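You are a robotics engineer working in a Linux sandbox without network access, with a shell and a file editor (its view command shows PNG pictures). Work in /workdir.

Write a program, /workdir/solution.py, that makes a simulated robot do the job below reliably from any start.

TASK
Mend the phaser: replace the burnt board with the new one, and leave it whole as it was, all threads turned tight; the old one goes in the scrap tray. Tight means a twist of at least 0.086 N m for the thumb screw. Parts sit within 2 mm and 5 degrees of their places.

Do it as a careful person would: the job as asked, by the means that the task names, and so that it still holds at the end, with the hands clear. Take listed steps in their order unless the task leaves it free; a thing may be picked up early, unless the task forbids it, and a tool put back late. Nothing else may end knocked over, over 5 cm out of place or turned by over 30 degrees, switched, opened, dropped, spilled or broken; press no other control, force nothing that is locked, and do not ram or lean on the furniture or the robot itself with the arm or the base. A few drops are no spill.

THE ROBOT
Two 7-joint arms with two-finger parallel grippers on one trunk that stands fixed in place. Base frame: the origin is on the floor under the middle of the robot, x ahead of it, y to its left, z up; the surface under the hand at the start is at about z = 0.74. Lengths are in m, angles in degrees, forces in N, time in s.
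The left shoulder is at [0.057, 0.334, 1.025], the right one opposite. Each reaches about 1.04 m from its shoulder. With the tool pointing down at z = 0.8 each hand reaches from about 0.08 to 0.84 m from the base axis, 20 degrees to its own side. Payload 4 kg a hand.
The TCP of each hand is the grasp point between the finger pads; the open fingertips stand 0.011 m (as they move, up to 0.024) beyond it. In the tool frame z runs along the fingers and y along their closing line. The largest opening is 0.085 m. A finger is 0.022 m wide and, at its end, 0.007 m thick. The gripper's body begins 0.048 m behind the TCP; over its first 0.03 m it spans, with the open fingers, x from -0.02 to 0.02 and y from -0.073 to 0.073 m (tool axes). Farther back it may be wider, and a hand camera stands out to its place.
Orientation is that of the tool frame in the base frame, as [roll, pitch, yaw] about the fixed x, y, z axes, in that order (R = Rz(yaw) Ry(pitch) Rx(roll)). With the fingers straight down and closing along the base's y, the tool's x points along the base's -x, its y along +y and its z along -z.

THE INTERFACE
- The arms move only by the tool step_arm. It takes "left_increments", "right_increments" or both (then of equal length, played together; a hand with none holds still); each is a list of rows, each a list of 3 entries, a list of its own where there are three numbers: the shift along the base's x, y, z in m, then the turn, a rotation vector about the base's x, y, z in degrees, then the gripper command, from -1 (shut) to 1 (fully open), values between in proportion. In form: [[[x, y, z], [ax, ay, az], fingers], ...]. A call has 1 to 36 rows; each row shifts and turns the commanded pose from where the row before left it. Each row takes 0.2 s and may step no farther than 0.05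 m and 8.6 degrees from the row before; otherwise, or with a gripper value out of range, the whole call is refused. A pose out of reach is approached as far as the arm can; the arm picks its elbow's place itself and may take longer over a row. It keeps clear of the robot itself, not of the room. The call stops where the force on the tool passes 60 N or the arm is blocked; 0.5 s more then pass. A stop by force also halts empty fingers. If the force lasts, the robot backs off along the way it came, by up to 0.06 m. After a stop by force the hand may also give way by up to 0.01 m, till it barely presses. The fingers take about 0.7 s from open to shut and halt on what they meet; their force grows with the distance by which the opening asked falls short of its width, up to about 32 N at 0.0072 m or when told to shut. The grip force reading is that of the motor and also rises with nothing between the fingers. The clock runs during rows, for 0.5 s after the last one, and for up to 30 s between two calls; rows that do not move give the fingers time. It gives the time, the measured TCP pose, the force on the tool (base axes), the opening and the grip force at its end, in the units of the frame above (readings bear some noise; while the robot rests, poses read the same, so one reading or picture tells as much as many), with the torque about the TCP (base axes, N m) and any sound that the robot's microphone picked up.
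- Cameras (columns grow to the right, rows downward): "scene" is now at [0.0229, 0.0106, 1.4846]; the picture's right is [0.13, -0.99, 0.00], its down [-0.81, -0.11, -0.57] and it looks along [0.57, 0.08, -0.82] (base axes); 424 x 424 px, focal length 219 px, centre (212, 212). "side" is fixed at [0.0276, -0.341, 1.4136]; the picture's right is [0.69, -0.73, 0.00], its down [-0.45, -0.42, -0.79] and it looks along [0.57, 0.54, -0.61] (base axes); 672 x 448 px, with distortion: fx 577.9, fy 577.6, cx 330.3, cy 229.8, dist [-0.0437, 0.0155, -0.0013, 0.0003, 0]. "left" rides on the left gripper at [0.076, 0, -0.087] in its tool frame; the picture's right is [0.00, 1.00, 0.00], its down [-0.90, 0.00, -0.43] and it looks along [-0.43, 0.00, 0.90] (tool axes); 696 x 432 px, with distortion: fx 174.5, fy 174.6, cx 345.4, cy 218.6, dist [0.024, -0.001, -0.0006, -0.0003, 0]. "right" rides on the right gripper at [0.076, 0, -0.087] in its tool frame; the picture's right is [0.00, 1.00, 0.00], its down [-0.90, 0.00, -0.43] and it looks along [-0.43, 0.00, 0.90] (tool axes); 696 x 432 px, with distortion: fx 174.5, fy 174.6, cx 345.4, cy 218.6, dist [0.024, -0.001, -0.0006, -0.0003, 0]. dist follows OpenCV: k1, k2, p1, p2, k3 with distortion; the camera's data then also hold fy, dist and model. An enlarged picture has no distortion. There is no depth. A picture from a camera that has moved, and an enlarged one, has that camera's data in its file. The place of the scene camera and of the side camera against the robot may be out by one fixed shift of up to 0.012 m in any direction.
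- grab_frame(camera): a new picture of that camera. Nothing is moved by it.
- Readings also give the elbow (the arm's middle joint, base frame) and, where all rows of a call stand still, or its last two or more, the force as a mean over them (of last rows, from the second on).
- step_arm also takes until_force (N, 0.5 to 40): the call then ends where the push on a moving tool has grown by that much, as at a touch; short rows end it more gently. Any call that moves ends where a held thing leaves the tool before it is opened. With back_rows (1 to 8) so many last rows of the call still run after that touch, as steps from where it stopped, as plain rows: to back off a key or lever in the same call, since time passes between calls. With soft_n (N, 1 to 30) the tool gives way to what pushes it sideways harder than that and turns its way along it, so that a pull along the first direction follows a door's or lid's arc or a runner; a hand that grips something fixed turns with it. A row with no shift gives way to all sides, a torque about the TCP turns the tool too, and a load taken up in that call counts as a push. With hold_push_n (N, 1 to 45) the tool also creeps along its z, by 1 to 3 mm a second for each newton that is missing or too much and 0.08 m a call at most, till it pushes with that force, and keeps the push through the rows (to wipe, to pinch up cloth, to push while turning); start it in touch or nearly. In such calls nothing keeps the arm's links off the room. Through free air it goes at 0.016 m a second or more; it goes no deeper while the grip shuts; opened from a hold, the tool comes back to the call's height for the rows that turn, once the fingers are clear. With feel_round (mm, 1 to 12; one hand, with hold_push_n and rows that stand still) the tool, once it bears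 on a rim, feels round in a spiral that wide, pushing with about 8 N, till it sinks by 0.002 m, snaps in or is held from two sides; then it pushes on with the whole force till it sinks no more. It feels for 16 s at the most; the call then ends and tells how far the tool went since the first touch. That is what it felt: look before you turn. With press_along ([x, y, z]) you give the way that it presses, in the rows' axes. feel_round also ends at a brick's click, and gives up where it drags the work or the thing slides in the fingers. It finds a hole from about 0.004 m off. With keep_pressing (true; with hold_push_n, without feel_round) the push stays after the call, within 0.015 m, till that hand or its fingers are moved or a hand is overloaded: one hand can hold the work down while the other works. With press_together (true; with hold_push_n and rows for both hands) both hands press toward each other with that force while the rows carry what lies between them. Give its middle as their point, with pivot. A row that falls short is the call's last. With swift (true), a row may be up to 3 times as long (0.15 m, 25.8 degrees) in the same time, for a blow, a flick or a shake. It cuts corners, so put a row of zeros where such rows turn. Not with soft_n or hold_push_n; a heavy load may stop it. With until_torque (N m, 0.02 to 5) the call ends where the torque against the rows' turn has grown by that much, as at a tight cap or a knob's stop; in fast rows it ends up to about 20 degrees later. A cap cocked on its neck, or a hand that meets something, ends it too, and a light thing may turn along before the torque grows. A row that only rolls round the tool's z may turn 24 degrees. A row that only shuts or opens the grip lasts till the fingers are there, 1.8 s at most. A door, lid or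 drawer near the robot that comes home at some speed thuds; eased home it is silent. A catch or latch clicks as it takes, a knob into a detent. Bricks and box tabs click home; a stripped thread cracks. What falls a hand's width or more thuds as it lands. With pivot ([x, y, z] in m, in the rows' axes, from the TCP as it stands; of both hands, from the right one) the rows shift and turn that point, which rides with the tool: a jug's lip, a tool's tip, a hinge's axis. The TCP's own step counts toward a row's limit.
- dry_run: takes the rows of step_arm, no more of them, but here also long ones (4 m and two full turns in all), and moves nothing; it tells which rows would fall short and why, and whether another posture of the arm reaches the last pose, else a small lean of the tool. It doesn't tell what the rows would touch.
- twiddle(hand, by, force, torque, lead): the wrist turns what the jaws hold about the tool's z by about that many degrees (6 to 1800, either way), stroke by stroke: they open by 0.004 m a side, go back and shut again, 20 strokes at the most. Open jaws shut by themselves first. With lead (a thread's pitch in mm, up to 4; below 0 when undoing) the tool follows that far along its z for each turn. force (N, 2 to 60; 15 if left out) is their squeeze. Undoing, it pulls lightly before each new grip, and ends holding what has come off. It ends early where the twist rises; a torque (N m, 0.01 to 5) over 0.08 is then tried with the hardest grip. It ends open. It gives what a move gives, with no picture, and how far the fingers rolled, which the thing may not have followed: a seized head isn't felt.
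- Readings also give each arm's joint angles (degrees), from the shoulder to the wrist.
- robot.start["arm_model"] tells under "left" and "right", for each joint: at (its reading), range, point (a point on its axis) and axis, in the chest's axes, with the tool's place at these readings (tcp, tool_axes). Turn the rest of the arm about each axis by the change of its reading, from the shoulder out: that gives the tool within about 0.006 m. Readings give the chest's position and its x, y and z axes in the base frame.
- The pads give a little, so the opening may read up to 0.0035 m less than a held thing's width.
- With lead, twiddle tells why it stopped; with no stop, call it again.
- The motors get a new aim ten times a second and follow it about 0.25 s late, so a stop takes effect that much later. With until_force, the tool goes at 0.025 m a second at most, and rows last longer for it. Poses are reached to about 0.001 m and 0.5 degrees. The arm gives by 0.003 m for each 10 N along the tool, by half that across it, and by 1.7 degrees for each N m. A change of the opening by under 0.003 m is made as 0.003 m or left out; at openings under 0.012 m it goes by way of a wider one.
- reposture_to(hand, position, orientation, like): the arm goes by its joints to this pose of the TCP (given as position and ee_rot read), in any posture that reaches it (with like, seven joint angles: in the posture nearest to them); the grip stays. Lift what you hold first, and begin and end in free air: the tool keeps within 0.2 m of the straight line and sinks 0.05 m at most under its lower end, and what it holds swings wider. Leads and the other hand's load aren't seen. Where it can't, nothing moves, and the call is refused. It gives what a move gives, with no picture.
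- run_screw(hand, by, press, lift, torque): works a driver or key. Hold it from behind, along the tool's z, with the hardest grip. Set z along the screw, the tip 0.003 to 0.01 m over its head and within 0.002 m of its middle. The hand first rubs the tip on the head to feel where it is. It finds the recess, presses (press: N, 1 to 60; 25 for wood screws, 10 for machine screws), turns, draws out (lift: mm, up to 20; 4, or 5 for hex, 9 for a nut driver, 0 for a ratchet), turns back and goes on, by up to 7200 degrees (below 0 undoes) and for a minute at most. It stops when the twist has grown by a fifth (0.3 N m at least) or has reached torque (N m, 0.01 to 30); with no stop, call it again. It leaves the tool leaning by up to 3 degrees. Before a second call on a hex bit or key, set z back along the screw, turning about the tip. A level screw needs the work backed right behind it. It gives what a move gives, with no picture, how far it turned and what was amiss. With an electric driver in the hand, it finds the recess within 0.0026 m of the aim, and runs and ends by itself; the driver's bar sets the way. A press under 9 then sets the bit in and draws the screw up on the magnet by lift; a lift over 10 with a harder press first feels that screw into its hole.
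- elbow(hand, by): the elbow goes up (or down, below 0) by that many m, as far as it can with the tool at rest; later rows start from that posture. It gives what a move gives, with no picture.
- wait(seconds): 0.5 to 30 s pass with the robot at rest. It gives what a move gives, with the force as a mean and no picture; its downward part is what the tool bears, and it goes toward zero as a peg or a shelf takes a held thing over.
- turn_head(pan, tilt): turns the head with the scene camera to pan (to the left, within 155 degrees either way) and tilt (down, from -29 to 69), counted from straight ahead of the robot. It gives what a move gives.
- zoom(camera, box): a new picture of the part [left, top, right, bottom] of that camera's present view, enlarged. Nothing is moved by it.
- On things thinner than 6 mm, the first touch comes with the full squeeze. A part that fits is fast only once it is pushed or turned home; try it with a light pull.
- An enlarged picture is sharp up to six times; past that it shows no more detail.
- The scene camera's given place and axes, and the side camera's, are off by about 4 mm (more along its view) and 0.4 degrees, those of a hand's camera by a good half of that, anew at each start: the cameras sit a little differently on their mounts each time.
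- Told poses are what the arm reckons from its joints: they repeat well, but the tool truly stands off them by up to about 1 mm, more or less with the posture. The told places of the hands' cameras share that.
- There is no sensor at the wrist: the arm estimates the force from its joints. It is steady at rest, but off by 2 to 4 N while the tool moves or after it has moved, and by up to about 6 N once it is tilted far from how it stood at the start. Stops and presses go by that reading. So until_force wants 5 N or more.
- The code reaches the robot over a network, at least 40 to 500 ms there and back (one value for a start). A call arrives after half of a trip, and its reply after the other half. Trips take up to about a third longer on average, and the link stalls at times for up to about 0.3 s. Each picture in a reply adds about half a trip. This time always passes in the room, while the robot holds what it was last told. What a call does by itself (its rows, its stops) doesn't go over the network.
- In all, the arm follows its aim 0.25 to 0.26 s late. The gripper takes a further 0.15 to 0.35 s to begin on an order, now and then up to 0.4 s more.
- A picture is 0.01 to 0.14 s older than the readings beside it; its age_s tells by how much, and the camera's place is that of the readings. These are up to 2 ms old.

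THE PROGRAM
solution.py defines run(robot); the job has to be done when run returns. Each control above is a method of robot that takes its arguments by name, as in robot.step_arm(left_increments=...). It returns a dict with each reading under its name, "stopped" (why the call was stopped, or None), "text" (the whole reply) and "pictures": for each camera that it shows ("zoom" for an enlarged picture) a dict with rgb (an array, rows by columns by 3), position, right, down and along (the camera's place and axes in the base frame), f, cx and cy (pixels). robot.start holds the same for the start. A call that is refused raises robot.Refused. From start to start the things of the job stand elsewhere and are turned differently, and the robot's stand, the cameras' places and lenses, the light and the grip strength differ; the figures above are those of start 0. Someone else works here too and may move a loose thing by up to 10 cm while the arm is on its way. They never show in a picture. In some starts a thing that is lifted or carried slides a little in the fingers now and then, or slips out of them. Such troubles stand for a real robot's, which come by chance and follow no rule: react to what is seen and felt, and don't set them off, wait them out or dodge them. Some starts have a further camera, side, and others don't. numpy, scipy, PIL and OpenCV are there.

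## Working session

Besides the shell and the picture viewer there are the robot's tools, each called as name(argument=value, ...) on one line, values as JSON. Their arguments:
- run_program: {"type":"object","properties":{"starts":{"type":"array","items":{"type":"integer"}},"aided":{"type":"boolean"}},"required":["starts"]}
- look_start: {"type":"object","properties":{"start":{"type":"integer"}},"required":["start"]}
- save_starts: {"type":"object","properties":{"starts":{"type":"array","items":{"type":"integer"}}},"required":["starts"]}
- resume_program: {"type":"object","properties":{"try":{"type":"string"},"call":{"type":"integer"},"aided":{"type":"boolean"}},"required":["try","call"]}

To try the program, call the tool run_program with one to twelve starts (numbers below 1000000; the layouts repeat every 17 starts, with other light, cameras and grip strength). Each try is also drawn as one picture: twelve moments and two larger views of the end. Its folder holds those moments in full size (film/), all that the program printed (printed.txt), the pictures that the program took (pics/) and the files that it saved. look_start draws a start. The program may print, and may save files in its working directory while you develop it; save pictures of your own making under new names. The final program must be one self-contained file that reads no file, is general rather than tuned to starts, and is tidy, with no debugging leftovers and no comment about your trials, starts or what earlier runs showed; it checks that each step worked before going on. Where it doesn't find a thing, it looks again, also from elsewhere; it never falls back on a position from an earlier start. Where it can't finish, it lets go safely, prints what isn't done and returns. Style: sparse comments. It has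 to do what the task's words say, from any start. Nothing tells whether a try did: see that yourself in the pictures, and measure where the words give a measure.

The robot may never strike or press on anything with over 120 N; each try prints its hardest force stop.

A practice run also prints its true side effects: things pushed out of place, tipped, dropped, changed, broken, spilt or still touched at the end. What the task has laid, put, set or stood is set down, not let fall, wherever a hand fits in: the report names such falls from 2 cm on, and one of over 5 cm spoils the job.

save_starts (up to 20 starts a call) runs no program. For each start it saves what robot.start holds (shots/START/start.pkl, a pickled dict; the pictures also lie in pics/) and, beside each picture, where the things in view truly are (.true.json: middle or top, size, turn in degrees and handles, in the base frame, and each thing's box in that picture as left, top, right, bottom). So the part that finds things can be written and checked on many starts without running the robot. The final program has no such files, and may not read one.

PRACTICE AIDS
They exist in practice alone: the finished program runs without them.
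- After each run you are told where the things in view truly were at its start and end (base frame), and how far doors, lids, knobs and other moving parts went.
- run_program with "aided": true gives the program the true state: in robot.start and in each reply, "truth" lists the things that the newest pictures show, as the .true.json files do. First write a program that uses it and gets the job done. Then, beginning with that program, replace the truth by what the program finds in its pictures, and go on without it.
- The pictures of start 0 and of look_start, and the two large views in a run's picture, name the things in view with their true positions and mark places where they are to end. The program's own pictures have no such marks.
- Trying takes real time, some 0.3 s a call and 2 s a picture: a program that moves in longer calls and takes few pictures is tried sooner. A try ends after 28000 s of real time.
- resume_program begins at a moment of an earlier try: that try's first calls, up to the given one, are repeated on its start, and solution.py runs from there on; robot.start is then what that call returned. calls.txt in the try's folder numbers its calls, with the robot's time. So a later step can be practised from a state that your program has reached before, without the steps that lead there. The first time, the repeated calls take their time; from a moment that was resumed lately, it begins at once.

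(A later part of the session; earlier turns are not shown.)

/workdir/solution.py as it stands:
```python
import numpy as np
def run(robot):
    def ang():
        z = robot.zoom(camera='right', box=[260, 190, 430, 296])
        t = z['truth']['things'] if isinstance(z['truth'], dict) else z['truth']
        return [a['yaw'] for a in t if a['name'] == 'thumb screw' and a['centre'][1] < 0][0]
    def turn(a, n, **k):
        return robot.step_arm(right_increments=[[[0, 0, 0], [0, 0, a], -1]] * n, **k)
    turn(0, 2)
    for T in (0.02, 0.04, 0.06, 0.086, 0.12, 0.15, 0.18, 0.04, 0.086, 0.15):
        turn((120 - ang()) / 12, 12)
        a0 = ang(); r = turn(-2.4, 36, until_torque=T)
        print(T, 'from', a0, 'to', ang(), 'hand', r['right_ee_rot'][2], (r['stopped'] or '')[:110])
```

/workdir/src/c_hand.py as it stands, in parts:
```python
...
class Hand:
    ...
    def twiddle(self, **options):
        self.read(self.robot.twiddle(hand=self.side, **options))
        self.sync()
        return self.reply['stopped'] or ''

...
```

```bash
cd /workdir && cat src/b_see.py src/b_things.py
```

```text
class View:
    """One picture with its camera."""

    def __init__(self, picture, shift=(0, 0, 0), tool=None):
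        self.rgb = picture['rgb']
        self.position = np.array(picture['position'], float) + shift
        self.axes = np.array([picture['right'], picture['down'], picture['along']], float)
        self.focal = np.array([picture['f'], picture.get('fy', picture['f'])], float)
        self.centre = np.array([picture['cx'], picture['cy']], float)
        self.dist = picture.get('dist')
        self.tool = tool
        self.logs = np.log(cv2.GaussianBlur(self.rgb.astype(np.float32), (0, 0), 0.8) + 12)
        tints = (self.logs - self.logs[..., 1:2])[::4, ::4].reshape(-1, 3)
        greys = tints[np.abs(tints).max(1) < 0.2]
        if len(greys) > 0.05 * len(tints):
            self.logs -= np.median(greys, axis=0)

    def project(self, points):
        local = (np.asarray(points) - self.position) @ self.axes.T
        xy = local[..., :2] / np.maximum(local[..., 2:], 1e-3)
        if self.dist is not None:
            r2 = np.minimum((xy ** 2).sum(-1, keepdims=True), 9)
            xy = xy * (1 + self.dist[0] * r2 + self.dist[1] * r2 ** 2)
        return xy * self.focal + self.centre

    def sample(self, points):
        """The logarithms of red, green and blue where a grid of points is seen."""
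        pixels = (self.project(points) - 0.5).astype(np.float32)
        return cv2.remap(self.logs, pixels, None, cv2.INTER_LINEAR, borderMode=cv2.BORDER_REPLICATE)

    def shows(self, points):
        """Which points lie in the picture and aren't behind the camera's own fingers."""
        pixels = self.project(points)
        seen = ((pixels > 2) & (pixels < np.array(self.rgb.shape[1::-1]) - 2)).all(-1)
        if self.tool:
            position, rot, width = self.tool
            eye, ray = rot.inv().apply(self.position - position), (points - self.position) @ rot.as_matrix()
            for back, low, high in ((0.012, 0.0255, 0.009), (0.014, 0.016, 0.021), (0.021, -0.012, 0.04)):
                for side in (-1, 1):
                    corners = np.array([[-back, side * (width / 2 - 0.001), -0.05], [back, side * (width / 2 + high), low]])
                    first, second = (corners[0] - eye) / (ray + 1e-9), (corners[1] - eye) / (ray + 1e-9)
                    seen &= np.minimum(first, second).max(-1) > np.minimum(np.maximum(first, second).min(-1), 1)
        return seen

    def box(self, point, half):
        """The part of the picture that shows this much to either side of a point."""
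        height, width = self.rgb.shape[:2]
        u, v = self.project(point)
        across = half * self.focal[0] / ((point - self.position) @ self.axes[2])
        across = int(np.clip(across, width / 12, width / 2 - 1))
        tall = int(round(across * height / width))
        u, v = int(np.clip(u, across, width - across)), int(np.clip(v, tall, height - tall))
        return [u - across, v - tall, u + across, v + tall]


Blob = namedtuple('Blob', 'xy long short yaw fill')


class Plan:
    """A view laid flat on a level plane, with its colours sorted."""

    def __init__(self, view, xy, half, z, cell):
        self.cell, self.origin = cell, np.asarray(xy)[:2] - half
        steps = np.arange(int(2 * half / cell) + 1) * cell
        self.grid = np.dstack([*np.meshgrid(self.origin[0] + steps, self.origin[1] + steps), np.full((len(steps),) * 2, z)])
        self.logs, self.seen = view.sample(self.grid), view.shows(self.grid)
        red, green, blue = self.logs.transpose(2, 0, 1)
        self.warm, self.yellow, self.light = red - green, green - blue, self.logs.max(-1)
        self.red = self.seen & (self.warm > 0.37) & (self.yellow < 0.3 * self.warm)
        self.orange = self.seen & (self.warm > 0.37) & ~self.red
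        self.wood = self.seen & (self.warm > 0.1) & (self.warm < 0.37) & (self.yellow > 0.2)
        self.green = self.seen & (self.warm < -0.17) & (self.yellow > 0.12)

    def dark(self, size, by=0.5):
        """Patches narrower than a size that are darker than what lies round them."""
        kernel = np.ones((int(size / self.cell) | 1,) * 2, np.uint8)
        return self.seen & (cv2.morphologyEx(self.light, cv2.MORPH_BLACKHAT, kernel) > by)

    def blobs(self, mask, tidy=0.002):
        size = max(1, int(round(tidy / self.cell))) | 1
        mask = cv2.morphologyEx(mask.astype(np.uint8), cv2.MORPH_OPEN, np.ones((size, size), np.uint8))
        found = []
        for outline in cv2.findContours(mask, cv2.RETR_LIST, cv2.CHAIN_APPROX_SIMPLE)[0]:
            area = -cv2.contourArea(outline, True)
            if area > 3:
                middle, (a, b), angle = cv2.minAreaRect(outline)
                found.append(Blob(self.origin + np.array(middle) * self.cell, (max(a, b) + 1) * self.cell,
                                  (min(a, b) + 1) * self.cell, wrap(angle + 90 * (a > b), 180), area / (a * b)))
        return found

    def share(self, mask, xy, inner, outer):
        """How much of a ring round a point lies in a mask."""
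        distance = np.linalg.norm(self.grid[..., :2] - xy, axis=-1)
        ring = self.seen & (distance >= inner) & (distance <= outer)
        return mask[ring].mean() if ring.any() else 0.0


# An outline is a table of edge points: x, y, z, the outward normal's x and y, and a flag:
# 1 if the edge only shows when it faces the camera, -1 if only when it faces away.
def rectangle(width, length, z, facing=0, corner=0.0015, y=0.0, step=0.002):
    points = []
    for side in (-1, 1):
        points += [[side * width / 2, y + t, z, side, 0, facing] for t in np.arange(corner - length / 2, length / 2 - corner + 1e-6, step)]
        points += [[t, y + side * length / 2, z, 0, side, facing] for t in np.arange(corner - width / 2, width / 2 - corner + 1e-6, step)]
    return np.array(points)


def slab(width, length, thickness, **shape):
    """The silhouette of a flat thing: its far edges at the top, its near ones at the bottom."""
    return np.vstack([rectangle(width, length, 0, -1, **shape), rectangle(width, length, -thickness, 1, **shape)])


def circle(radius, z, count=32):
    angle = np.arange(count) * 2 * np.pi / count
    return np.array([[radius * c, radius * s, z, c, s, 0] for c, s in zip(np.cos(angle), np.sin(angle))])


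def pair(outline, y):
    return [outline + [0, side * y, 0, 0, 0, 0] for side in (-1, 1)]


def placed(outline, pose):
    turn = turned(pose.yaw)
    points = np.c_[outline[:, :2] @ turn.T + pose.xy, outline[:, 2] + pose.z]
    return points, np.c_[outline[:, 3:5] @ turn.T, np.zeros(len(outline))]


def edges(view, outline, pose, span):
    """The usable points of an outline, offsets across it, and the contrast at each offset."""
    points, normals = placed(outline, pose)
    usable = view.shows(points) & (outline[:, 5] * ((view.position - points) * normals).sum(1) >= 0)
    if usable.sum() < 8:
        return None
    points, normals = points[usable], normals[usable]
    step = 0.5 * np.median(np.linalg.norm(points - view.position, axis=1)) / view.focal[0]
    offsets = np.arange(-int(span / step) - 4, int(span / step) + 5) * step
    grid = points[:, None] + offsets[:, None] * normals[:, None]
    along = 3 * step * np.cross(normals, UP)[:, None]
    logs = sum(view.sample(grid + k * along) for k in (-1, 0, 1)) / 3
    return usable, offsets[3:-3], np.linalg.norm(logs[:, 6:] - logs[:, :-6], axis=-1)


def align(view, outline, pose, span, swing, rise):
    """The pose near a guess at which an outline meets the most contrast, and that contrast."""
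    sight = view.position - pose.point()
    found = edges(view, outline, pose, span + (np.radians(swing) + rise / sight[2]) * np.abs(outline[:, :2]).max())
    if found is None:
        return pose, 0.0
    usable, offsets, contrast = found
    contrast = cv2.blur(np.tanh(contrast / 0.4), (3, 1))
    points, normals = placed(outline[usable], pose)
    arms = points - pose.point()
    effects = np.c_[normals[:, :2], np.radians(np.cross(arms, normals)[:, 2]), (arms * normals).sum(1) / sight[2]]
    swings = 2 * int(np.radians(swing) * np.abs(outline[:, :2]).max() / 0.0005) + 3
    ranges = [np.linspace(-limit, limit, count if limit else 1) for limit, count in ((span, 17), (span, 17), (swing, swings), (rise, 9))]
    tries = np.array(np.meshgrid(*ranges)).reshape(4, -1).T
    index = np.clip(np.round((tries @ effects.T - offsets[0]) / (offsets[1] - offsets[0])).astype(int), 0, len(offsets) - 1)
    scores = contrast[np.arange(len(points)), index].sum(1)
    x, y, turn, up = tries[scores.argmax()]
    return Pose(pose.xy + [x, y] + up * sight[:2] / sight[2], pose.z + up, pose.yaw + turn), scores.max()


def edge_points(view, outline, pose, span):
    """The points of an outline that show an edge close by, the rays to those edges, and how many were usable."""
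    found = edges(view, outline, pose, span)
    if found is None:
        return outline[:0], np.zeros((0, 3)), len(outline)
    usable, offsets, contrast = found
    index = (contrast * (1 - 0.5 * (offsets / span) ** 2)).argmax(1).clip(1, len(offsets) - 2)
    before, peak, after = (contrast[np.arange(len(index)), index + k] for k in (-1, 0, 1))
    sharp = (peak > 0.07) & (peak >= before) & (peak >= after)
    offset = offsets[index] + (offsets[1] - offsets[0]) * (after - before) / (2 * np.maximum(2 * peak - before - after, 1e-6))
    points, normals = placed(outline[usable], pose)
    return outline[usable][sharp], (points + offset[:, None] * normals - view.position)[sharp], usable.sum()


def misses(points, rays, eye, pose):
    """How far outside an outline's points the rays pass."""
    spots, normals = placed(points, pose)
    return ((eye + rays * ((spots[:, 2] - eye[2]) / rays[:, 2])[:, None] - spots) * normals).sum(1)


def fit(view, outline, pose, span=0.0024, swing=2.0, rise=0.0):
    """Fit an outline to a view. Gives the pose and the share of the outline that was seen in its place."""
    pose = align(view, outline, pose, span, swing, rise)[0]
    for window in (0.0012, 0.0007, 0.0005):
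        points, rays, count = edge_points(view, outline, pose, window)
        if len(points) < 8:
            return pose, 0.0

        def varied(v):
            return Pose(pose.xy + v[:2] / 1000, pose.z + bool(rise) * v[2] / 1000, pose.yaw + bool(swing) * v[3])

        result = least_squares(lambda v: np.r_[1000 * misses(points, rays, view.position, varied(v)), 0.05 * v],
                               np.zeros(4), loss='cauchy', f_scale=0.2)
        pose = varied(result.x)
    return pose, (np.abs(result.fun[:-4]) < 0.35).sum() / count


def camera_error(views, outline, poses, z):
    """How far a hand's camera sits off its told place, in tool axes, from views of one thing at several rolls."""
    found = [edge_points(view, outline, pose, 0.0006) for view, pose in zip(views, poses)]
    xy, yaw = np.mean([pose.xy for pose in poses], axis=0), poses[0].yaw

    def residuals(v):
        return 1000 * np.concatenate([
            misses(points, rays, view.position + view.tool[1].apply(v[:3] / 1000), Pose(xy + v[3:5] / 1000, z, yaw + turn))
            for view, (points, rays, _), turn in zip(views, found, v[5:])])

    rough = least_squares(residuals, np.zeros(5 + len(views)))
    return least_squares(residuals, rough.x, loss='cauchy', f_scale=0.2).x[:3] / 1000


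# Heights are those of the pedal's rim, the plate's top, a board's top face and a screw head's underside.
RIM = TABLE + 0.0675
PLATE_ON, PLATE_DOWN = RIM + 0.004, TABLE + 0.0062
BOARD_IN, BOARD_DOWN = RIM - 0.019, TABLE + 0.0085
BLOCK_TOP, TRAY_FLOOR = TABLE + 0.018, TABLE + 0.004
SCREW_AT, SOCKETS_AT, PLUG_AT, PARKED_AT = 0.0525, 0.014, 0.022, 0.022
HEAD_TOP, SHANK, THREAD, PITCH = 0.0135, 0.009, 0.0045, 0.0007

PAD = rectangle(0.0337, 0.0435, 0.0085, corner=0.003)
PAD_ENDS = PAD[PAD[:, 3] == 0]
HOLE = circle(0.00255, 0, count=16)
LID = rectangle(0.058, 0.118, 0, corner=0.005, step=0.003)
LOOSE_LID = np.vstack([slab(0.058, 0.118, 0.004, corner=0.005, step=0.003), PAD_ENDS, *pair(HOLE, SCREW_AT)])
CLOSED = np.vstack([LID[np.abs(LID[:, 0]) > 0.013], PAD_ENDS])
CASE = np.vstack([LID, rectangle(0.0529, 0.1129, 0, corner=0.003, step=0.003), *pair(circle(0.0019, 0, count=16), SCREW_AT)])
SOCKETS = np.vstack([rectangle(0.0205, 0.0049, -0.0208, corner=0.0008, y=SOCKETS_AT + PLUG_AT, step=0.001),
                     rectangle(0.0115, 0.0049, -0.0208, corner=0.0008, y=SOCKETS_AT - PLUG_AT, step=0.001)])
BOARD = rectangle(0.044, 0.058, 0, step=0.0015)
DRILLED = np.vstack([rectangle(0.044, 0.084, 0), rectangle(0.044, 0.084, -0.018, 1), *pair(HOLE, PARKED_AT)])


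def spot_plates(plan):
    found = []
    for pad in plan.blobs(plan.dark(0.05) & ~plan.orange, 0.006):
        if 0.034 < pad.long < 0.06 and 0.026 < pad.short < 0.052 and pad.fill > 0.7:
            ends = [min(plan.share(plan.orange, pad.xy + turned(pad.yaw + turn) @ [0, side * 0.038], 0, 0.008)
                        for side in (-1, 1)) for turn in (0, 90)]
            if max(ends) > 0.4:
                found.append(pad._replace(yaw=wrap(pad.yaw + 90 * np.argmax(ends), 180)))
    return found


def spot_pedals(plan):
    """Plates with the wooden jig round them rather than the white of a card."""
    return [pad for pad in spot_plates(plan) if plan.share(plan.wood, pad.xy, 0.04, 0.08) > 0.12
            and plan.share(~plan.wood & (plan.light > np.percentile(plan.light[plan.orange], 90)), pad.xy, 0.07, 0.1) < 0.4]


def spot_blocks(plan):
    return [b for b in plan.blobs(plan.wood, 0.004) if 0.076 < b.long < 0.098 and 0.03 < b.short < 0.068 and b.fill > 0.55]


def spot_trays(plan):
    """Red trays, placed by their near side, since the fingers may hide the far one."""
    return [b._replace(xy=b.xy + turned(b.yaw) @ [max(0.104 - b.short, 0) / 2, 0])
            for b in plan.blobs(plan.red, 0.004) if 0.1 < b.long < 0.16 and 0.055 < b.short < 0.14]


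def spot_new_boards(plan):
    return [cap for cap in plan.blobs(plan.red | plan.orange, 0.004) if 0.012 < cap.short and cap.long < 0.036
            and plan.share(plan.green, cap.xy, 0.013, 0.024) > 0.12]


def spot_burnt_boards(plan):
    """Rusty caps with a little green left near them."""
    rust = plan.seen & (np.abs(plan.warm - 0.33) < 0.16) & (np.abs(plan.yellow - 0.15) < 0.09) & (plan.warm > plan.yellow + 0.04)
    rust = cv2.medianBlur(rust.astype(np.uint8), int(0.003 / plan.cell) | 1)
    return [cap for cap in plan.blobs(rust, 0.005) if 0.011 < cap.short and cap.long < 0.032
            and plan.share(plan.green, cap.xy, 0.02, 0.036) > 0.01]


def spot_scrap(plan):
    """Boards with the tray's red all round them."""
    return [b for b in plan.blobs(plan.seen & ~plan.red, 0.004) if 0.05 < b.long < 0.07 and 0.036 < b.short < 0.058
            and plan.share(plan.red, b.xy, 0.03, 0.04) > 0.5]


# grip and top: the heights of the fingertips and of the handle's top over the thing's own; hang: how far it reaches below that
Grasp = namedtuple('Grasp', 'opening width grip top hang radius')
BY_HEAD = Grasp(0.027, 0.0165, 0.002, HEAD_TOP, SHANK, 0.01)
BY_PAD = Grasp(0.06, 0.044, 0.002, 0.009, 0.0065, 0.066)
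BY_CAP = Grasp(0.028, 0.018, 0.0035, 0.0155, 0.0085, 0.037)

# down: its height on the table; level: how far above that its spotted part lies; half: how much a close look takes in
Thing = namedtuple('Thing', 'name outline spot down level half grasp')
PEDAL = Thing('pedal', CLOSED, spot_plates, PLATE_ON, 0.007, 0.08, None)
BLOCK = Thing('screw block', DRILLED, spot_blocks, BLOCK_TOP, -0.004, 0.07, None)
TRAY = Thing('scrap tray', None, spot_trays, TRAY_FLOOR, 0.012, 0.2, None)
SCREW = Thing('thumb screw', None, None, BLOCK_TOP, 0.0, 0.04, BY_HEAD)
PLATE = Thing('back plate', LOOSE_LID, spot_plates, PLATE_DOWN, 0.007, 0.08, BY_PAD)
NEW_BOARD = Thing('new board', BOARD, spot_new_boards, BOARD_DOWN, 0.01, 0.06, BY_CAP)
BURNT_BOARD = Thing('burnt board', BOARD, spot_burnt_boards, BOARD_DOWN, 0.012, 0.06, BY_CAP)
SCRAP = BURNT_BOARD._replace(spot=spot_scrap, down=TRAY_FLOOR + BY_CAP.hang, level=0.0)


def spot(view, thing, guess, within):
    """The rough pose of the thing that lies nearest to a guess, or None."""
    cell = max(0.0006, np.linalg.norm(guess.point() - view.position) / view.focal[0] * 0.7)
    found = thing.spot(Plan(view, guess.xy, within + 0.08, guess.z + thing.level, cell))
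    blob = min((b for b in found if apart(b.xy, guess.xy) < within), key=lambda b: apart(b.xy, guess.xy), default=None)
    return blob and Pose(blob.xy, guess.z, guess.yaw + wrap(blob.yaw - guess.yaw, 180))


def triangulate(views, thing, guess):
    """The rough pose of a thing at the height where two views agree on it, or None."""
    pairs = [[spot(view, thing, guess._replace(z=z), 0.1) for view in views] for z in np.arange(TABLE + 0.001, RIM + 0.02, 0.004)]
    agreed = [(apart(a.xy, b.xy), a._replace(xy=(a.xy + b.xy) / 2)) for a, b in pairs if a and b and apart(a.xy, b.xy) < 0.012]
    return min(agreed, key=lambda pair: pair[0])[1] if agreed else None


def measure(view, thing, guess, rise=0.0):
    """The exact pose of a thing in a close view, or None."""
    rough = spot(view, thing, guess, 0.04)
    if rough is None or thing.outline is None:
        return rough
    if thing.outline is BOARD:
        rough = max((align(view, BOARD, rough._replace(yaw=yaw), 0.004, 4, 0) for yaw in range(-90, 90, 9)), key=lambda r: r[1])[0]
    elif thing is BLOCK:
        rough = align(view, DRILLED, rough, 0.009, 4, 0)[0]
    pose, share = fit(view, thing.outline, rough, 0.003, 2, rise)
    return pose if share > (0.35 if thing is PEDAL else 0.5) else None


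def long_end(view, board):
    """The board's pose with y toward the long one of its two white plug marks, or None if they can't be told apart."""
    def marked(pose):
        lines = [(side * x, PLUG_AT + y, 0, 1) for side in (-1, 1) for x in (0.008, 0.009, 0.01) for y in (-0.0021, 0.0021)]
        lines += [(side * x, end * PLUG_AT + y, 1, 0) for side in (-1, 1) for x, end in ((0.011, 1), (0.006, -1))
                  for y in (-0.001, 0, 0.001)]
        across = np.array([-0.001, 0.001, -0.0003, 0, 0.0003])
        red = view.sample(np.array([[pose.point(x + t * dx, y + t * dy) for t in across] for x, y, dx, dy in lines]))[..., 0]
        return np.clip(red[:, 2:].max(1) - red[:, :2].max(1), 0, 0.3).mean()

    flipped = board._replace(yaw=wrap(board.yaw + 180))
    lead = marked(board) - marked(flipped)
    return None if abs(lead) < 0.06 else board if lead > 0 else flipped


def measure_head(view, guess, within=0.004):
    """The pose of an upright screw, known by the flat disc inside its head's knurled ring, or None."""
    plan = Plan(view, guess.xy, within + 0.0084, guess.z + HEAD_TOP, 0.00015)
    slopes = np.gradient(cv2.GaussianBlur(plan.logs, (0, 0), 1), axis=(0, 1))
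    rough = np.tanh(np.linalg.norm(np.concatenate(slopes, -1), axis=-1) / 0.04)
    radius = np.hypot(*np.mgrid[-56:57, -56:57]) * plan.cell
    ring, inside, disc = (cv2.filter2D(rough, -1, mask / mask.sum())[56:-56, 56:-56]
                          for mask in (abs(radius - 0.0077) < 0.0004, abs(radius - 0.0067) < 0.0003, radius < 0.007))
    score = ring - 0.7 * inside - 0.5 * disc
    best = np.unravel_index(score.argmax(), score.shape)
    return guess._replace(xy=plan.grid[56:, 56:][best][:2]) if score[best] > 0.42 else None


def measure_near(view, thing, guess):
    """The pose of a thing that should lie within a few millimetres of a guess, or None."""
    if thing is SCREW:
        # A screw slides along its length, which shows as a shift toward the camera.
        head, sight = measure_head(view, guess), view.position - guess.point(z=HEAD_TOP)
        if head is None:
            return None
        slide = sight * ((guess.xy - head.xy) @ sight[:2]) / (sight[:2] @ sight[:2])
        return Pose(head.xy + slide[:2], head.z + slide[2], head.yaw)
    pose, share = fit(view, thing.outline, guess, 0.004, 6, 0.002 * (thing is PLATE))
    return pose._replace(z=guess.z) if share > 0.35 else None
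```

```bash
cd /workdir && cat dev/build.py dev/dg.py dev/lg.sh dev/ed.py; ls dev; ls -d runs/* tries/* 2>/dev/null | tail -20
```

```text
# build.py [final] | [resume RUN STEP] [stop N] [extra FILE]
import sys,pickle,glob
a=sys.argv[1:]; s=''.join(open(f'/workdir/src/{f}.py').read() for f in ('a_head','b_see','b_things','c_hand','d_job'))
if 'final' not in a:
    s+=open('/workdir/dev/trace.py').read()
    if 'resume' in a:
        i=a.index('resume'); d=glob.glob('/workdir/runs/'+a[i+1]+'*')[0]; r=pickle.load(open(d+'/saved.pkl','rb'))[int(a[i+2])]
        s+='RESUME = %r\n'%r; print('resume',d.split('/')[-1],'call',r['calls'])
    if 'stop' in a: s+='STOP = %s\n'%a[a.index('stop')+1]
    if 'extra' in a: s+=open(a[a.index('extra')+1]).read()
open('/workdir/solution.py','w').write(s); compile(s,'solution.py','exec')
# dg.py RUNPREFIX : digest of a batch
import sys,glob,re
STEPS='look_round|undo_screw|take_plate_off|scrap_burnt_board|fit_new_board|put_plate_on|fit_screw'
for d in sorted(glob.glob('/workdir/runs/%s*'%sys.argv[1]),key=lambda s:(s.split('start')[0],int(s.split('start')[-1]))):
    L=open(d+'/log.txt').read().split('\n'); out=[]; step=-1; n=0; probes=[]; stack=None; tries=0
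    for i,l in enumerate(L):
        m=re.search(r'=== STEP (\d+)',l)
        if m: step=int(m.group(1)); n=0
        b=re.sub(r'^ *\d+ #\d+ +','',l)
        if re.match('(%s)\\b'%STEPS,b):
            n+=1
            if n>1: out.append('s%d again'%step)
        if b.startswith('LOST') and not L[i-1].count('LOST'): out.append('s%d %s'%(step,b))
        if re.match('put_back|retrieve|lay_out|find +(?! |pedal)',b): out.append('s%d %s'%(step,b.split()[0]))
        if re.match('probe|insert|plug_in|pick |check_grip',b): stack=b.split()[0]; tries=0; ind=len(l)-len(b)-l.index('#')-len(l[l.index('#'):].split()[0])
        if b.startswith('settled'): tries+=1
        if stack=='check_grip' and re.match('fit|head',b):
            P=[list(map(float,p.replace('y','').split())) for p in re.findall(r'<([^>]*)>',b)]
            if len(P)==2 and (max(abs(P[0][0]-P[1][0]),abs(P[0][1]-P[1][1]))>1.3 or abs(P[0][3]-P[1][3])>1.5): out.append('s%d slid %s'%(step,[round(a-c,1) for a,c in zip(*P)]))
        if stack and b.startswith('->') and len(l)-len(b)-l.index('#')-len(l[l.index('#'):].split()[0])==ind:
            if stack=='probe': probes.append('%.1f'%(1000*float(b[3:])))
            elif tries>1 or 'False' in b: out.append('s%d %s x%d %s'%(step,stack,tries,b[3:]))
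            stack=None
        if re.match(r'(<run_path>\.)?(Stuck|\w+Error|.*Refused)',b): out.append('s%d %s'%(step,l[-70:]))
        if 'crack' in l or 'thud' in l: out.append('s%d %s'%(step,'crack' if 'crack' in l else 'thud'))
    print(d.split('/')[-1],'probes',*probes,'|','; '.join(out))
#!/bin/bash
# lg.sh RUN [from-step] : short log
awk -v s="${2:-0}" '/=== STEP/{split($0,a,"STEP "); on=(a[2]+0>=s)} on' /workdir/runs/$1/log.txt | grep -v -E '   T v|spot v|-> True$|^ *[0-9]+ #[0-9]+ +-> (<|v)|(see_head|check_grip|locate|pick_plate|brace|see_case|strokes) ' | sed -e 's/stopped in row [0-9]* ([a-z]* hand): the force on the tool chang.*/STOP/' -e "s/{'until_force': \([0-9]*\)}/uf\1/" -e 's/  */ /g' | cut -c1-${3:-210}
import re
A,S,T,H,J=['/workdir/src/%s.py'%f for f in ('a_head','b_see','b_things','c_hand','d_job')]
def sub(f,a,b,all=False):
    s=open(f).read(); assert a in s,(f,a); assert all or s.count(a)==1,('many',a); open(f,'w').write(s.replace(a,b))
def repl(f,name,new):
    s=open(f).read()
    m=re.search(r'^    def %s\(.*?(?=\n\n    def |\n\n    # |\n\n\n|\n\Z)'%name,s,re.S|re.M) or re.search(r'^def %s\(.*?(?=\n\n\n|\n\Z)'%name,s,re.S|re.M); assert m,name
    new=new.strip('\n'); open(f,'w').write(s[:m.start()]+new+s[m.end():] if new else s[:m.start()].rstrip('\n')+s[m.end():])
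SH.pkl
build.py
burnt.pkl
data1.py
dg.py
ed.py
last.py
lg.sh
lib.py
lr.sh
mk.sh
pr.sh
show.py
t1.py
t2.py
t3.py
t4.py
t5.py
t6.py
t7.py
t8.py
t9.py
tile.py
trace.py
tt.sh
vl.py
x.py
x_drop.py
x_ins.py
x_lost.py
runs/031_start38
runs/032_start43
runs/033_start43
runs/034_start43
runs/035_start43
runs/036_start43
runs/037_start50
runs/037_start51
runs/037_start52
runs/037_start53
runs/037_start54
runs/037_start55
runs/037_start56
runs/037_start57
runs/037_start58
runs/037_start59
runs/037_start60
runs/037_start61
runs/038_start54
runs/039_start54
```

```bash
cd /workdir && cat dev/trace.py | head -120; for s in 50 54 55; do echo == $s; grep -n -i "twiddle" runs/037_start$s/calls.txt | tail -4; grep -i "rolled\|torque asked" runs/037_start$s/log.txt | tail -3 | cut -c1-420; done; ls runs/037_start55
```

```text
# ---- development tracing
import pickle, functools, traceback, sys
np.set_printoptions(precision=1, suppress=True, linewidth=250)
LOG = open('log.txt', 'w'); DEPTH = [0]; STATE = dict(clock=0, truth=[], n=0, calls=0); PICS = []
def say(*a):
    print('%5.0f #%d' % (STATE['clock'], STATE['calls']), ' ' * DEPTH[0], *a, file=LOG, flush=True)
def brief(x):
    if isinstance(x, Pose): return '<%.1f %.1f %.1f y%.1f>' % (*x.xy * 1000, x.z * 1000, x.yaw)
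    if isinstance(x, Hand): return x.side[0].upper()
    if isinstance(x, Thing): return x.name
    if isinstance(x, View): return 'v%s' % getattr(x, 'n', '?')
    if isinstance(x, (Grasp, Job)): return ''
    if isinstance(x, np.ndarray): return '' if x.ndim > 1 else '[' + ' '.join('%.4f' % v for v in x) + ']'
    if isinstance(x, (tuple, list)): return '(' + ' '.join(brief(v) for v in x[:6]) + ')'
    if isinstance(x, float): return '%.4g' % x
    if callable(x): return getattr(x, '__name__', '')
    return str(x)
def tr():
    return '; '.join('%s %s y%.0f t%.0f' % (t['name'].split()[0], ' '.join('%.0f' % (c * 1000) for c in t['centre']), t['yaw'] + 90, t.get('tilt', 0)) for t in STATE['truth']
        if 'centre' in t and t['name'] in ('back plate', 'new board', 'burnt board', 'thumb screw', 'phaser pedal', 'screw block'))
class Spy:
    def __init__(s, robot): s.r = robot; s.Refused = robot.Refused; s.start = robot.start
    def __getattr__(s, name):
        def call(**k):
            r = getattr(s.r, name)(**k); STATE['calls'] += 1
            STATE['clock'] = r.get('clock', STATE['clock'])
            if r.get('pictures') and 'truth' in r: STATE['truth'] = r['truth']['things'] if isinstance(r['truth'], dict) else r['truth']
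            if name == 'zoom' and STATE['calls'] < 10: say('zoom keys', list(r))
            opts = {a: b for a, b in k.items() if 'increments' not in a}
            if name == 'twiddle' or (name == 'step_arm' and (opts or r.get('stopped') or 'heard' in r['text'])):
                side = k.get('hand') or ('left' if 'left_increments' in k else 'right')
                std = ('clock', 'left_', 'right_', 'chest', 'head pan', 'right joints', 'left joints')
                extra = ' | '.join(l[:60] if 'changed by as much' in l else l[:330] for l in r['text'].split('\n') if not l.startswith(std))
                say('*', side[0], opts, np.array(r[side + '_position']) * 1000 - [0, 0, 24], r[side + '_ee_rot'], 'F', r[side + '_wrist_force'], 'w', r[side + '_width'], extra)
            return r
        return call
def traced(f, name, quiet=False):
    @functools.wraps(f)
    def g(*a, **k):
        if not quiet: say(name, *[brief(x) for x in a])
        DEPTH[0] += 1
        try: r = f(*a, **k)
        except Lost as e: say('LOST in', name, brief(e.args)); raise
        finally: DEPTH[0] -= 1
        if quiet: say(name, *[brief(x) for x in a], '->', brief(r))
        elif r is not None: say('->', brief(r))
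        return r
    return g
for _n, _f in list(vars(Job).items()):
    if callable(_f) and _n not in ('__init__', 'park', 'travel', 'hover', 'nearer', 'steps', 'screw_hand', 'plate_hand', 'board_grips', 'overview', 'patiently', 'release', 'carry'): setattr(Job, _n, traced(_f, _n))
_fit = fit
def fit(view, outline, pose, *a, **k):
    p, q = _fit(view, outline, pose, *a, **k)
    say('fit', brief(view), len(outline), brief(p), 'q%.2f' % q, 'from', brief(pose))
    if hasattr(view, 'n'): PICS[view.n]['fits'].append((outline, tuple(pose), tuple(p), q))
    return p, q
_mh = measure_head
def measure_head(view, guess, *a):
    p = _mh(view, guess, *a); say('head', brief(view), brief(p), 'from', brief(guess))
    if p and hasattr(view, 'n'): PICS[view.n]['fits'].append((circle(0.0074, HEAD_TOP), tuple(guess), tuple(p), 1))
    return p
_spot, _tri = spot, triangulate
def triangulate(*a):
    global spot
    t, spot = spot, _spot
    try: r = _tri(*a)
    finally: spot = t
    say('triangulate', brief(a), '->', brief(r)); return r
spot = traced(spot, 'spot', True); camera_error = traced(camera_error, 'camera_error', True)
def keep(v):
    v.n = len(PICS); cv2.imwrite('v%03d.png' % v.n, v.rgb[:, :, ::-1])
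    PICS.append(dict(position=v.position, right=v.axes[0], down=v.axes[1], along=v.axes[2], f=v.focal[0], fy=v.focal[1], cx=v.centre[0], cy=v.centre[1], dist=v.dist,
        tool=v.tool and (v.tool[0], v.tool[1].as_quat(), v.tool[2]), truth=STATE['truth'], fits=[]))
    if STATE['truth']: say('   T v%d' % v.n, tr())
    return v
_look, _over, _settle = Hand.look, Job.overview, Hand.settle
Hand.look = lambda s, *a, **k: keep(_look(s, *a, **k))
Job.overview = lambda s, *a, **k: keep(_over(s, *a, **k))
def settle(s, p):
    _settle(s, p); say('settled', (s.pos - p) * 1000, 'lean', s.lean, 'yaw %.1f' % s.yaw, 'J', [round(x) for x in s.reply[s.side + '_joint angles']])
Hand.settle = settle
_move = Hand.move
def move(s, *a, **k):
    _move(s, *a, **k)
    if k.get('step') == 0.001: say('pressed', s.pos * 1000, 'aim', s.aim * 1000, 'F', s.reply[s.side + '_wrist_force'])
Hand.move = move
_press = Hand.press
def press(s, *a):
    p0, a0, n = s.pos.copy(), s.aim.copy(), STATE['calls']; _press(s, *a)
    say('press', s.side[0], a[0], 'n', STATE['calls'] - n, 'dpos', (s.pos - p0) * 1000, 'daim', (s.aim - a0) * 1000, 'F', s.force)
Hand.press = press
SAVED = {}
def snapshot(job):
    return dict(job={k: v for k, v in vars(job).items() if k not in ('robot', 'hands', 'left', 'right')},
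        hands=[{k: v for k, v in vars(h).items() if k not in ('robot', 'wide', 'reply')} for h in job.hands])
def plain(x):
    if isinstance(x, Held): return ('raw', None)
    if isinstance(x, Pose): return ('Pose', [x.xy.tolist(), float(x.z), float(x.yaw)])
    if isinstance(x, Rot): return ('Rot', x.as_quat().tolist())
    if isinstance(x, np.ndarray): return ('arr', x.tolist())
    if isinstance(x, dict): return ('dict', [(k, plain(v)) for k, v in x.items()])
    if isinstance(x, (tuple, list)): return (type(x).__name__ if type(x) in (tuple, list) else 'tuple', [plain(v) for v in x])
    if isinstance(x, (np.floating, np.integer, np.bool_)): return ('raw', x.item())
    return ('raw', x if x is None or isinstance(x, (int, float, str, bool)) else None)
def unplain(p):
    k, v = p
    return {'Pose': lambda: Pose(np.array(v[0]), v[1], v[2]), 'Rot': lambda: Rot.from_quat(v), 'arr': lambda: np.array(v), 'dict': lambda: {a: unplain(b) for a, b in v},
        'tuple': lambda: tuple(map(unplain, v)), 'list': lambda: list(map(unplain, v)), 'raw': lambda: v}[k]()
_steps = Job.steps
RESUME = None; STOP = None
def steps(job):
    S = _steps(job)
    if RESUME:
        st = unplain(RESUME['state']); vars(job).update(st['job']); STATE['calls'] += RESUME['calls']
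        for h, d in zip(job.hands, st['hands']): vars(h).update(d)
    return [(s[0], i, *s) for i, s in enumerate(S) if not (RESUME and i < RESUME['step']) and not (STOP is not None and i >= STOP)]
Job.steps = steps
_pat = Job.patiently
== 50
49:49 160.5 s twiddle
79:79 295.1 s twiddle
258:258 669.9 s twiddle
300:300 823.2 s twiddle
  295 #79   * r {'hand': 'right', 'by': -720, 'lead': -0.7} [549.9  42.8 822.7] [180.0, 0.1, -140.0] F [-0.6, -0.3, -0.7] w 0.0168 fingers rolled: -220.0 | strokes: 2 | stopped: it has come off its thread and is still held
  670 #258   * r {'hand': 'right', 'by': 900, 'lead': 0.7, 'torque': 0.15} [550.4  42.9 814.3] [179.7, -0.4, 12.7] F [0.0, -0.1, -0.1] w 0.0252 fingers rolled: 305.0 | strokes: 4 | stopped: the twist at the wrist rose to the torque asked for
  823 #300   * r {'hand': 'right', 'by': 900, 'lead': 0.7, 'torque': 0.15} [550.2 -62.5 813.7] [-179.9, 0.1, 23.3] F [0.2, -0.5, -0.1] w 0.0249 fingers rolled: 299.0 | strokes: 4 | stopped: the twist at the wrist rose to the torque asked for
== 54
46:46 155.9 s twiddle
79:79 293.8 s twiddle
259:259 667.4 s twiddle
296:296 815.0 s twiddle
  294 #79   * r {'hand': 'right', 'by': -720, 'lead': -0.7} [599.6  41.3 822.5] [180.0, 0.0, -150.0] F [0.4, -0.4, -0.7] w 0.0167 fingers rolled: -210.0 | strokes: 2 | stopped: it has come off its thread and is still held
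  667 #259   * r {'hand': 'right', 'by': 900, 'lead': 0.7, 'torque': 0.15} [600.7  42.7 813.1] [179.8, 0.0, 14.5] F [-0.9, 0.7, -0.3] w 0.0252 fingers rolled: 305.0 | strokes: 4 | stopped: the twist at the wrist rose to the torque asked for
  815 #296   * r {'hand': 'right', 'by': 900, 'lead': 0.7, 'torque': 0.15} [600.  -62.8 813.5] [-179.4, 0.5, 11.4] F [0.0, 0.1, 0.6] w 0.0252 fingers rolled: 289.0 | strokes: 4 | stopped: the twist at the wrist rose to the torque asked for
== 55
46:46 165.6 s twiddle
79:79 309.0 s twiddle
270:270 697.8 s twiddle
310:310 841.8 s twiddle
  309 #79   * r {'hand': 'right', 'by': -720, 'lead': -0.7} [698.6  -7.  822.6] [179.4, 1.0, -170.3] F [1.3, 0.6, -0.4] w 0.0168 fingers rolled: -190.0 | strokes: 2 | stopped: it has come off its thread and is still held
  698 #270   * r {'hand': 'right', 'by': 900, 'lead': 0.7, 'torque': 0.15} [700.6  -7.2 813.6] [-180.0, -1.7, 48.0] F [0.3, 0.9, -1.2] w 0.0252 fingers rolled: 269.0 | strokes: 5 | stopped: the twist at the wrist rose to the torque asked for
  842 #310   * r {'hand': 'right', 'by': 900, 'lead': 0.7, 'torque': 0.15} [ 700.8 -111.2  813.1] [-180.0, 0.1, -134.7] F [0.3, 0.7, -2.8] w 0.0252 fingers rolled: 224.0 | strokes: 3 | stopped: the twist at the wrist rose to the torque asked for
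calls.txt
film
film.png
log.txt
pics
pics.pkl
printed.txt
saved.pkl
solution.py
v000.png
v001.png
v002.png
v003.png
v004.png
v005.png
v006.png
v007.png
v008.png
v009.png
v010.png
v011.png
v012.png
v013.png
v014.png
v015.png
v016.png
v017.png
v018.png
v019.png
v020.png
v021.png
v022.png
v023.png
v024.png
v025.png
v026.png
v027.png
v028.png
v029.png
v030.png
v031.png
v032.png
v033.png
v034.png
v035.png
v036.png
v037.png
v038.png
v039.png
v040.png
v041.png
v042.png
v043.png
```

```bash
cd /workdir && cat > solution.py <<'EOF'
import numpy as np
def run(robot):
    def ang():
        r = robot.grab_frame(camera='right')
        T = r['truth']; T = T['things'] if isinstance(T, dict) else T
        return [t for t in T if t['name'] in ('thumb screw', 'phaser pedal')]
    print(ang())
    for torque in (0.1, 0.15, 0.15, 0.15, 0.2, 0.2, 0.25, 0.25, 0.3):
        r = robot.twiddle(hand='right', by=90, lead=0.7, torque=torque)
        std = ('clock', 'left_', 'right_', 'chest', 'head pan', 'right joints', 'left joints')
        print(torque, r['clock'], r['right_ee_rot'], r['right_moment'], ' | '.join(l for l in r['text'].split('\n') if not l.startswith(std)))
        print('    ', [(t['name'][:5], round(t['centre'][1], 3), round(t['centre'][2], 4), t['yaw']) for t in ang()])
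EOF
```

```text
(no output)
```

resume_program(try="037_start55", call=310, aided=true)

```text
start 55: the program ran to its end; ended at 966 s after 19 calls; force stops 0; side effects: none; picture: runs/040_start55/film.png
truly, at the start (base frame, m): back plate middle [0.7, -0.06, 0.813], turned -90.0 degrees; new board middle [0.589, 0.098, 0.752], turned 140.0 degrees; thumb screw middle [0.7, -0.007, 0.813], turned -90.0 degrees; thumb screw middle [0.7, -0.112, 0.813], turned -90.0 degrees; scrap top [0.762, -0.243, 0.744], turned -90.0 degrees; screw block middle [0.655, -0.23, 0.749], turned -90.0 degrees; pole piece middle [0.682, -0.346, 0.759], turned -90.0 degrees; pole piece middle [0.682, -0.378, 0.759], turned -90.0 degrees; pole piece middle [0.682, -0.41, 0.759], turned -90.0 degrees; pole piece middle [0.718, -0.346, 0.759], turned -90.0 degrees; pole piece middle [0.682, -0.442, 0.759], turned -90.0 degrees; pole piece middle [0.718, -0.378, 0.759], turned -90.0 degrees; pole block middle [0.7, -0.394, 0.748], turned -90.0 degrees; pole piece middle [0.718, -0.41, 0.759], turned -90.0 degrees; pole piece middle [0.718, -0.442, 0.759], turned -90.0 degrees; phaser pedal middle [0.7, -0.06, 0.783], turned -90.0 degrees
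truly, at the end (base frame, m): back plate middle [0.699, -0.059, 0.813], turned -90.0 degrees; new board middle [0.699, -0.045, 0.792], turned -89.0 degrees; thumb screw middle [0.699, -0.007, 0.813], turned 86.0 degrees; thumb screw middle [0.699, -0.112, 0.813], turned 29.0 degrees; burnt board middle [0.761, -0.242, 0.756], turned -90.0 degrees; scrap top [0.762, -0.243, 0.744], turned -90.0 degrees; phaser pedal middle [0.699, -0.059, 0.783], turned -90.0 degrees; screw block middle [0.656, -0.23, 0.749], turned -90.0 degrees; scrap tray middle [0.762, -0.243, 0.751], turned -90.0 degrees; pole piece middle [0.718, -0.346, 0.759], turned -90.0 degrees; pole piece middle [0.682, -0.346, 0.759], turned -90.0 degrees; leaflet middle [0.962, -0.05, 0.873], turned -88.0 degrees; pole piece middle [0.718, -0.378, 0.759], turned -90.0 degrees; pole piece middle [0.682, -0.378, 0.759], turned -90.0 degrees; pole block middle [0.7, -0.394, 0.748], turned -90.0 degrees; pole piece middle [0.718, -0.41, 0.759], turned -90.0 degrees
0.112, 0.813], 'size': [0.017, 0.017, 0.023], 'yaw': 83.0, 'tilt': 0, 'foot_top_z': [0.802, 0.825]}, {'name': 'phaser pedal', 'centre': [0.699, -0.059, 0.783], 'size': [0.118, 0.058, 0.049], 'yaw': -90.0, 'tilt': 0, 'foot_top_z': [0.759, 0.808]}]
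0.1 860.8 [179.9, 0.2, -100.4] [-0.13, 0.02, 0.02] fingers rolled: 12.0 | strokes: 2 | stopped: the twist at the wrist rose to the torque asked for
     [('thumb', -0.007, 0.813, 86.0), ('thumb', -0.112, 0.813, 63.0), ('phase', -0.059, 0.783, -90.0)]
0.15 872.8 [179.9, 0.3, -114.2] [-0.01, -0.01, 0.02] fingers rolled: 2.0 | strokes: 2 | stopped: the twist at the wrist rose to the torque asked for
     [('thumb', -0.007, 0.813, 86.0), ('thumb', -0.112, 0.813, 52.0), ('phase', -0.059, 0.783, -89.0)]
0.15 884.4 [179.9, 0.3, -119.4] [0.0, 0.13, 0.04] fingers rolled: 2.0 | strokes: 2 | stopped: the twist at the wrist rose to the torque asked for
     [('thumb', -0.007, 0.813, 86.0), ('thumb', -0.112, 0.813, 47.0), ('phase', -0.06, 0.783, -89.0)]
0.15 896.3 [179.9, 0.3, -124.7] [0.09, 0.25, 0.01] fingers rolled: 2.0 | strokes: 2 | stopped: the twist at the wrist rose to the torque asked for
     [('thumb', -0.007, 0.813, 86.0), ('thumb', -0.112, 0.813, 43.0), ('phase', -0.059, 0.783, -90.0)]
0.2 908.3 [-180.0, 0.2, -130.7] [0.03, 0.15, 0.01] fingers rolled: 2.0 | strokes: 2 | stopped: the twist at the wrist rose to the torque asked for
     [('thumb', -0.007, 0.813, 86.0), ('thumb', -0.112, 0.813, 38.0), ('phase', -0.059, 0.783, -90.0)]
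0.2 926.5 [180.0, 0.1, -76.2] [0.15, 0.28, 0.13] fingers rolled: 2.0 | strokes: 2 | stopped: the twist at the wrist rose to the torque asked for
     [('thumb', -0.007, 0.813, 86.0), ('thumb', -0.112, 0.813, 37.0), ('phase', -0.059, 0.783, -90.0)]
0.25 938.8 [-179.8, 0.0, -83.2] [0.05, 0.25, 0.07] fingers rolled: 2.0 | strokes: 2 | stopped: the twist at the wrist rose to the torque asked for
     [('thumb', -0.007, 0.813, 86.0), ('thumb', -0.112, 0.813, 35.0), ('phase', -0.06, 0.783, -90.0)]
0.25 952.1 [-179.9, 0.1, -108.0] [-0.03, 0.14, -0.02] fingers rolled: 17.0 | strokes: 2 | stopped: the twist at the wrist rose to the torque asked for
     [('thumb', -0.007, 0.813, 86.0), ('thumb', -0.112, 0.813, 33.0), ('phase', -0.059, 0.783, -90.0)]
0.3 966.2 [-180.0, 0.1, -144.9] [0.02, 0.14, 0.03] fingers rolled: 29.0 | strokes: 2 | stopped: the twist at the wrist rose to the torque asked for
     [('thumb', -0.007, 0.813, 86.0), ('thumb', -0.112, 0.813, 29.0), ('phase', -0.059, 0.783, -90.0)]
```

```bash
cd /workdir && cat > solution.py <<'EOF'
import numpy as np, pickle
def run(robot):
    def ang():
        r = robot.grab_frame(camera='right')
        T = r['truth']; T = T['things'] if isinstance(T, dict) else T
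        return [t['yaw'] for t in T if t['name'] == 'thumb screw' and t['centre'][1] < -0.1][0]
    def turn(a):
        return robot.step_arm(right_increments=[[[0, 0, 0], [0, 0, a], -1]])
    r = turn(0); r = turn(0); print('grip', r['right_grasp_force'], r['right_width'])
    for k in range(5): r = turn(8)
    D = []
    for rep in range(6):
        for way in (-1, 1):
            a0 = ang(); y0 = r['right_ee_rot'][2]
            for k in range(27):
                r = turn(3 * way); D.append((rep, way, a0 + r['right_ee_rot'][2] - y0, r['right_moment'][2]))
            print(rep, way, a0, D[-1][2])
    pickle.dump(D, open('D.pkl', 'wb'))
    D = np.array(D)
    for way in (-1, 1):
        for lo in range(36, 126, 9):
            m = (D[:, 1] == way) & (D[:, 2] >= lo) & (D[:, 2] < lo + 9)
            if m.any(): print(way, lo + 4.5, m.sum(), '%.3f +- %.3f' % (D[m, 3].mean(), D[m, 3].std() / m.sum() ** .5))
EOF
```

```text
(no output)
```

resume_program(try="037_start55", call=310, aided=true)

```text
start 55: the program ran to its end; ended at 1133 s after 343 calls; force stops 0; side effects: fp screw1 is still touched; picture: runs/041_start55/film.png
truly, at the start (base frame, m): back plate middle [0.7, -0.06, 0.813], turned -90.0 degrees; new board middle [0.589, 0.098, 0.752], turned 140.0 degrees; thumb screw middle [0.7, -0.007, 0.813], turned -90.0 degrees; thumb screw middle [0.7, -0.112, 0.813], turned -90.0 degrees; scrap top [0.762, -0.243, 0.744], turned -90.0 degrees; screw block middle [0.655, -0.23, 0.749], turned -90.0 degrees; pole piece middle [0.682, -0.346, 0.759], turned -90.0 degrees; pole piece middle [0.682, -0.378, 0.759], turned -90.0 degrees; pole piece middle [0.682, -0.41, 0.759], turned -90.0 degrees; pole piece middle [0.718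, -0.346, 0.759], turned -90.0 degrees; pole piece middle [0.682, -0.442, 0.759], turned -90.0 degrees; pole piece middle [0.718, -0.378, 0.759], turned -90.0 degrees; pole block middle [0.7, -0.394, 0.748], turned -90.0 degrees; pole piece middle [0.718, -0.41, 0.759], turned -90.0 degrees; pole piece middle [0.718, -0.442, 0.759], turned -90.0 degrees; phaser pedal middle [0.7, -0.06, 0.783], turned -90.0 degrees
truly, at the end (base frame, m): back plate middle [0.7, -0.059, 0.813], turned -89.0 degrees; thumb screw middle [0.699, -0.007, 0.813], turned 87.0 degrees; thumb screw middle [0.701, -0.112, 0.814], turned 128.0 degrees; burnt board middle [0.761, -0.242, 0.756], turned -90.0 degrees; scrap top [0.762, -0.243, 0.744], turned -90.0 degrees; phaser pedal middle [0.7, -0.059, 0.783], turned -89.0 degrees; screw block middle [0.656, -0.23, 0.749], turned -90.0 degrees; scrap tray middle [0.762, -0.243, 0.751], turned -90.0 degrees; pole piece middle [0.718, -0.346, 0.759], turned -90.0 degrees; pole piece middle [0.682, -0.346, 0.759], turned -90.0 degrees; leaflet middle [0.962, -0.05, 0.873], turned -88.0 degrees; pole piece middle [0.718, -0.378, 0.759], turned -90.0 degrees; pole piece middle [0.682, -0.378, 0.759], turned -90.0 degrees; pole block middle [0.7, -0.394, 0.748], turned -90.0 degrees; pole piece middle [0.718, -0.41, 0.759], turned -90.0 degrees; pole piece middle [0.682, -0.41, 0.759], turned -90.0 degrees
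grip 31.2 0.0168
0 -1 123.0 42.0
0 1 54.0 134.7
1 -1 128.0 47.60000000000001
1 1 54.0 134.7
2 -1 128.0 47.400000000000006
2 1 54.0 134.5
3 -1 128.0 47.30000000000001
3 1 54.0 134.7
4 -1 128.0 47.19999999999999
4 1 54.0 134.60000000000002
5 -1 128.0 47.500000000000014
5 1 54.0 134.7
-1 40.5 1 0.070 +- 0.000
-1 49.5 18 0.151 +- 0.023
-1 58.5 18 0.112 +- 0.020
-1 67.5 18 0.141 +- 0.013
-1 76.5 19 0.072 +- 0.020
-1 85.5 18 0.023 +- 0.014
-1 94.5 18 0.009 +- 0.011
-1 103.5 18 -0.000 +- 0.017
-1 112.5 17 -0.014 +- 0.019
-1 121.5 17 -0.000 +- 0.017
1 58.5 18 -0.099 +- 0.018
1 67.5 18 -0.129 +- 0.017
1 76.5 18 -0.131 +- 0.013
1 85.5 18 -0.078 +- 0.016
1 94.5 18 -0.031 +- 0.016
1 103.5 18 -0.016 +- 0.021
1 112.5 17 -0.016 +- 0.018
1 121.5 18 -0.009 +- 0.017
```

```bash
cd /workdir && cat > solution.py <<'EOF'
import numpy as np
def run(robot):
    def ang():
        r = robot.grab_frame(camera='right')
        T = r['truth']; T = T['things'] if isinstance(T, dict) else T
        return [t for t in T if t['name'] in ('thumb screw', 'phaser pedal')]
    for torque in (0.2, 0.2, 0.2, 0.3, 0.4, 0.5, 0.7, 1.0, 1.0):
        r = robot.twiddle(hand='right', by=90, lead=0.7, torque=torque)
        std = ('clock', 'left_', 'right_', 'chest', 'head pan', 'right joints', 'left joints')
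        print(torque, r['clock'], r['right_ee_rot'], ' | '.join(l for l in r['text'].split('\n') if not l.startswith(std)))
        print('    ', [(t['name'][:5], round(t['centre'][1], 3), round(t['centre'][2], 4), t['yaw']) for t in ang()])
EOF
```

```text
(no output)
```

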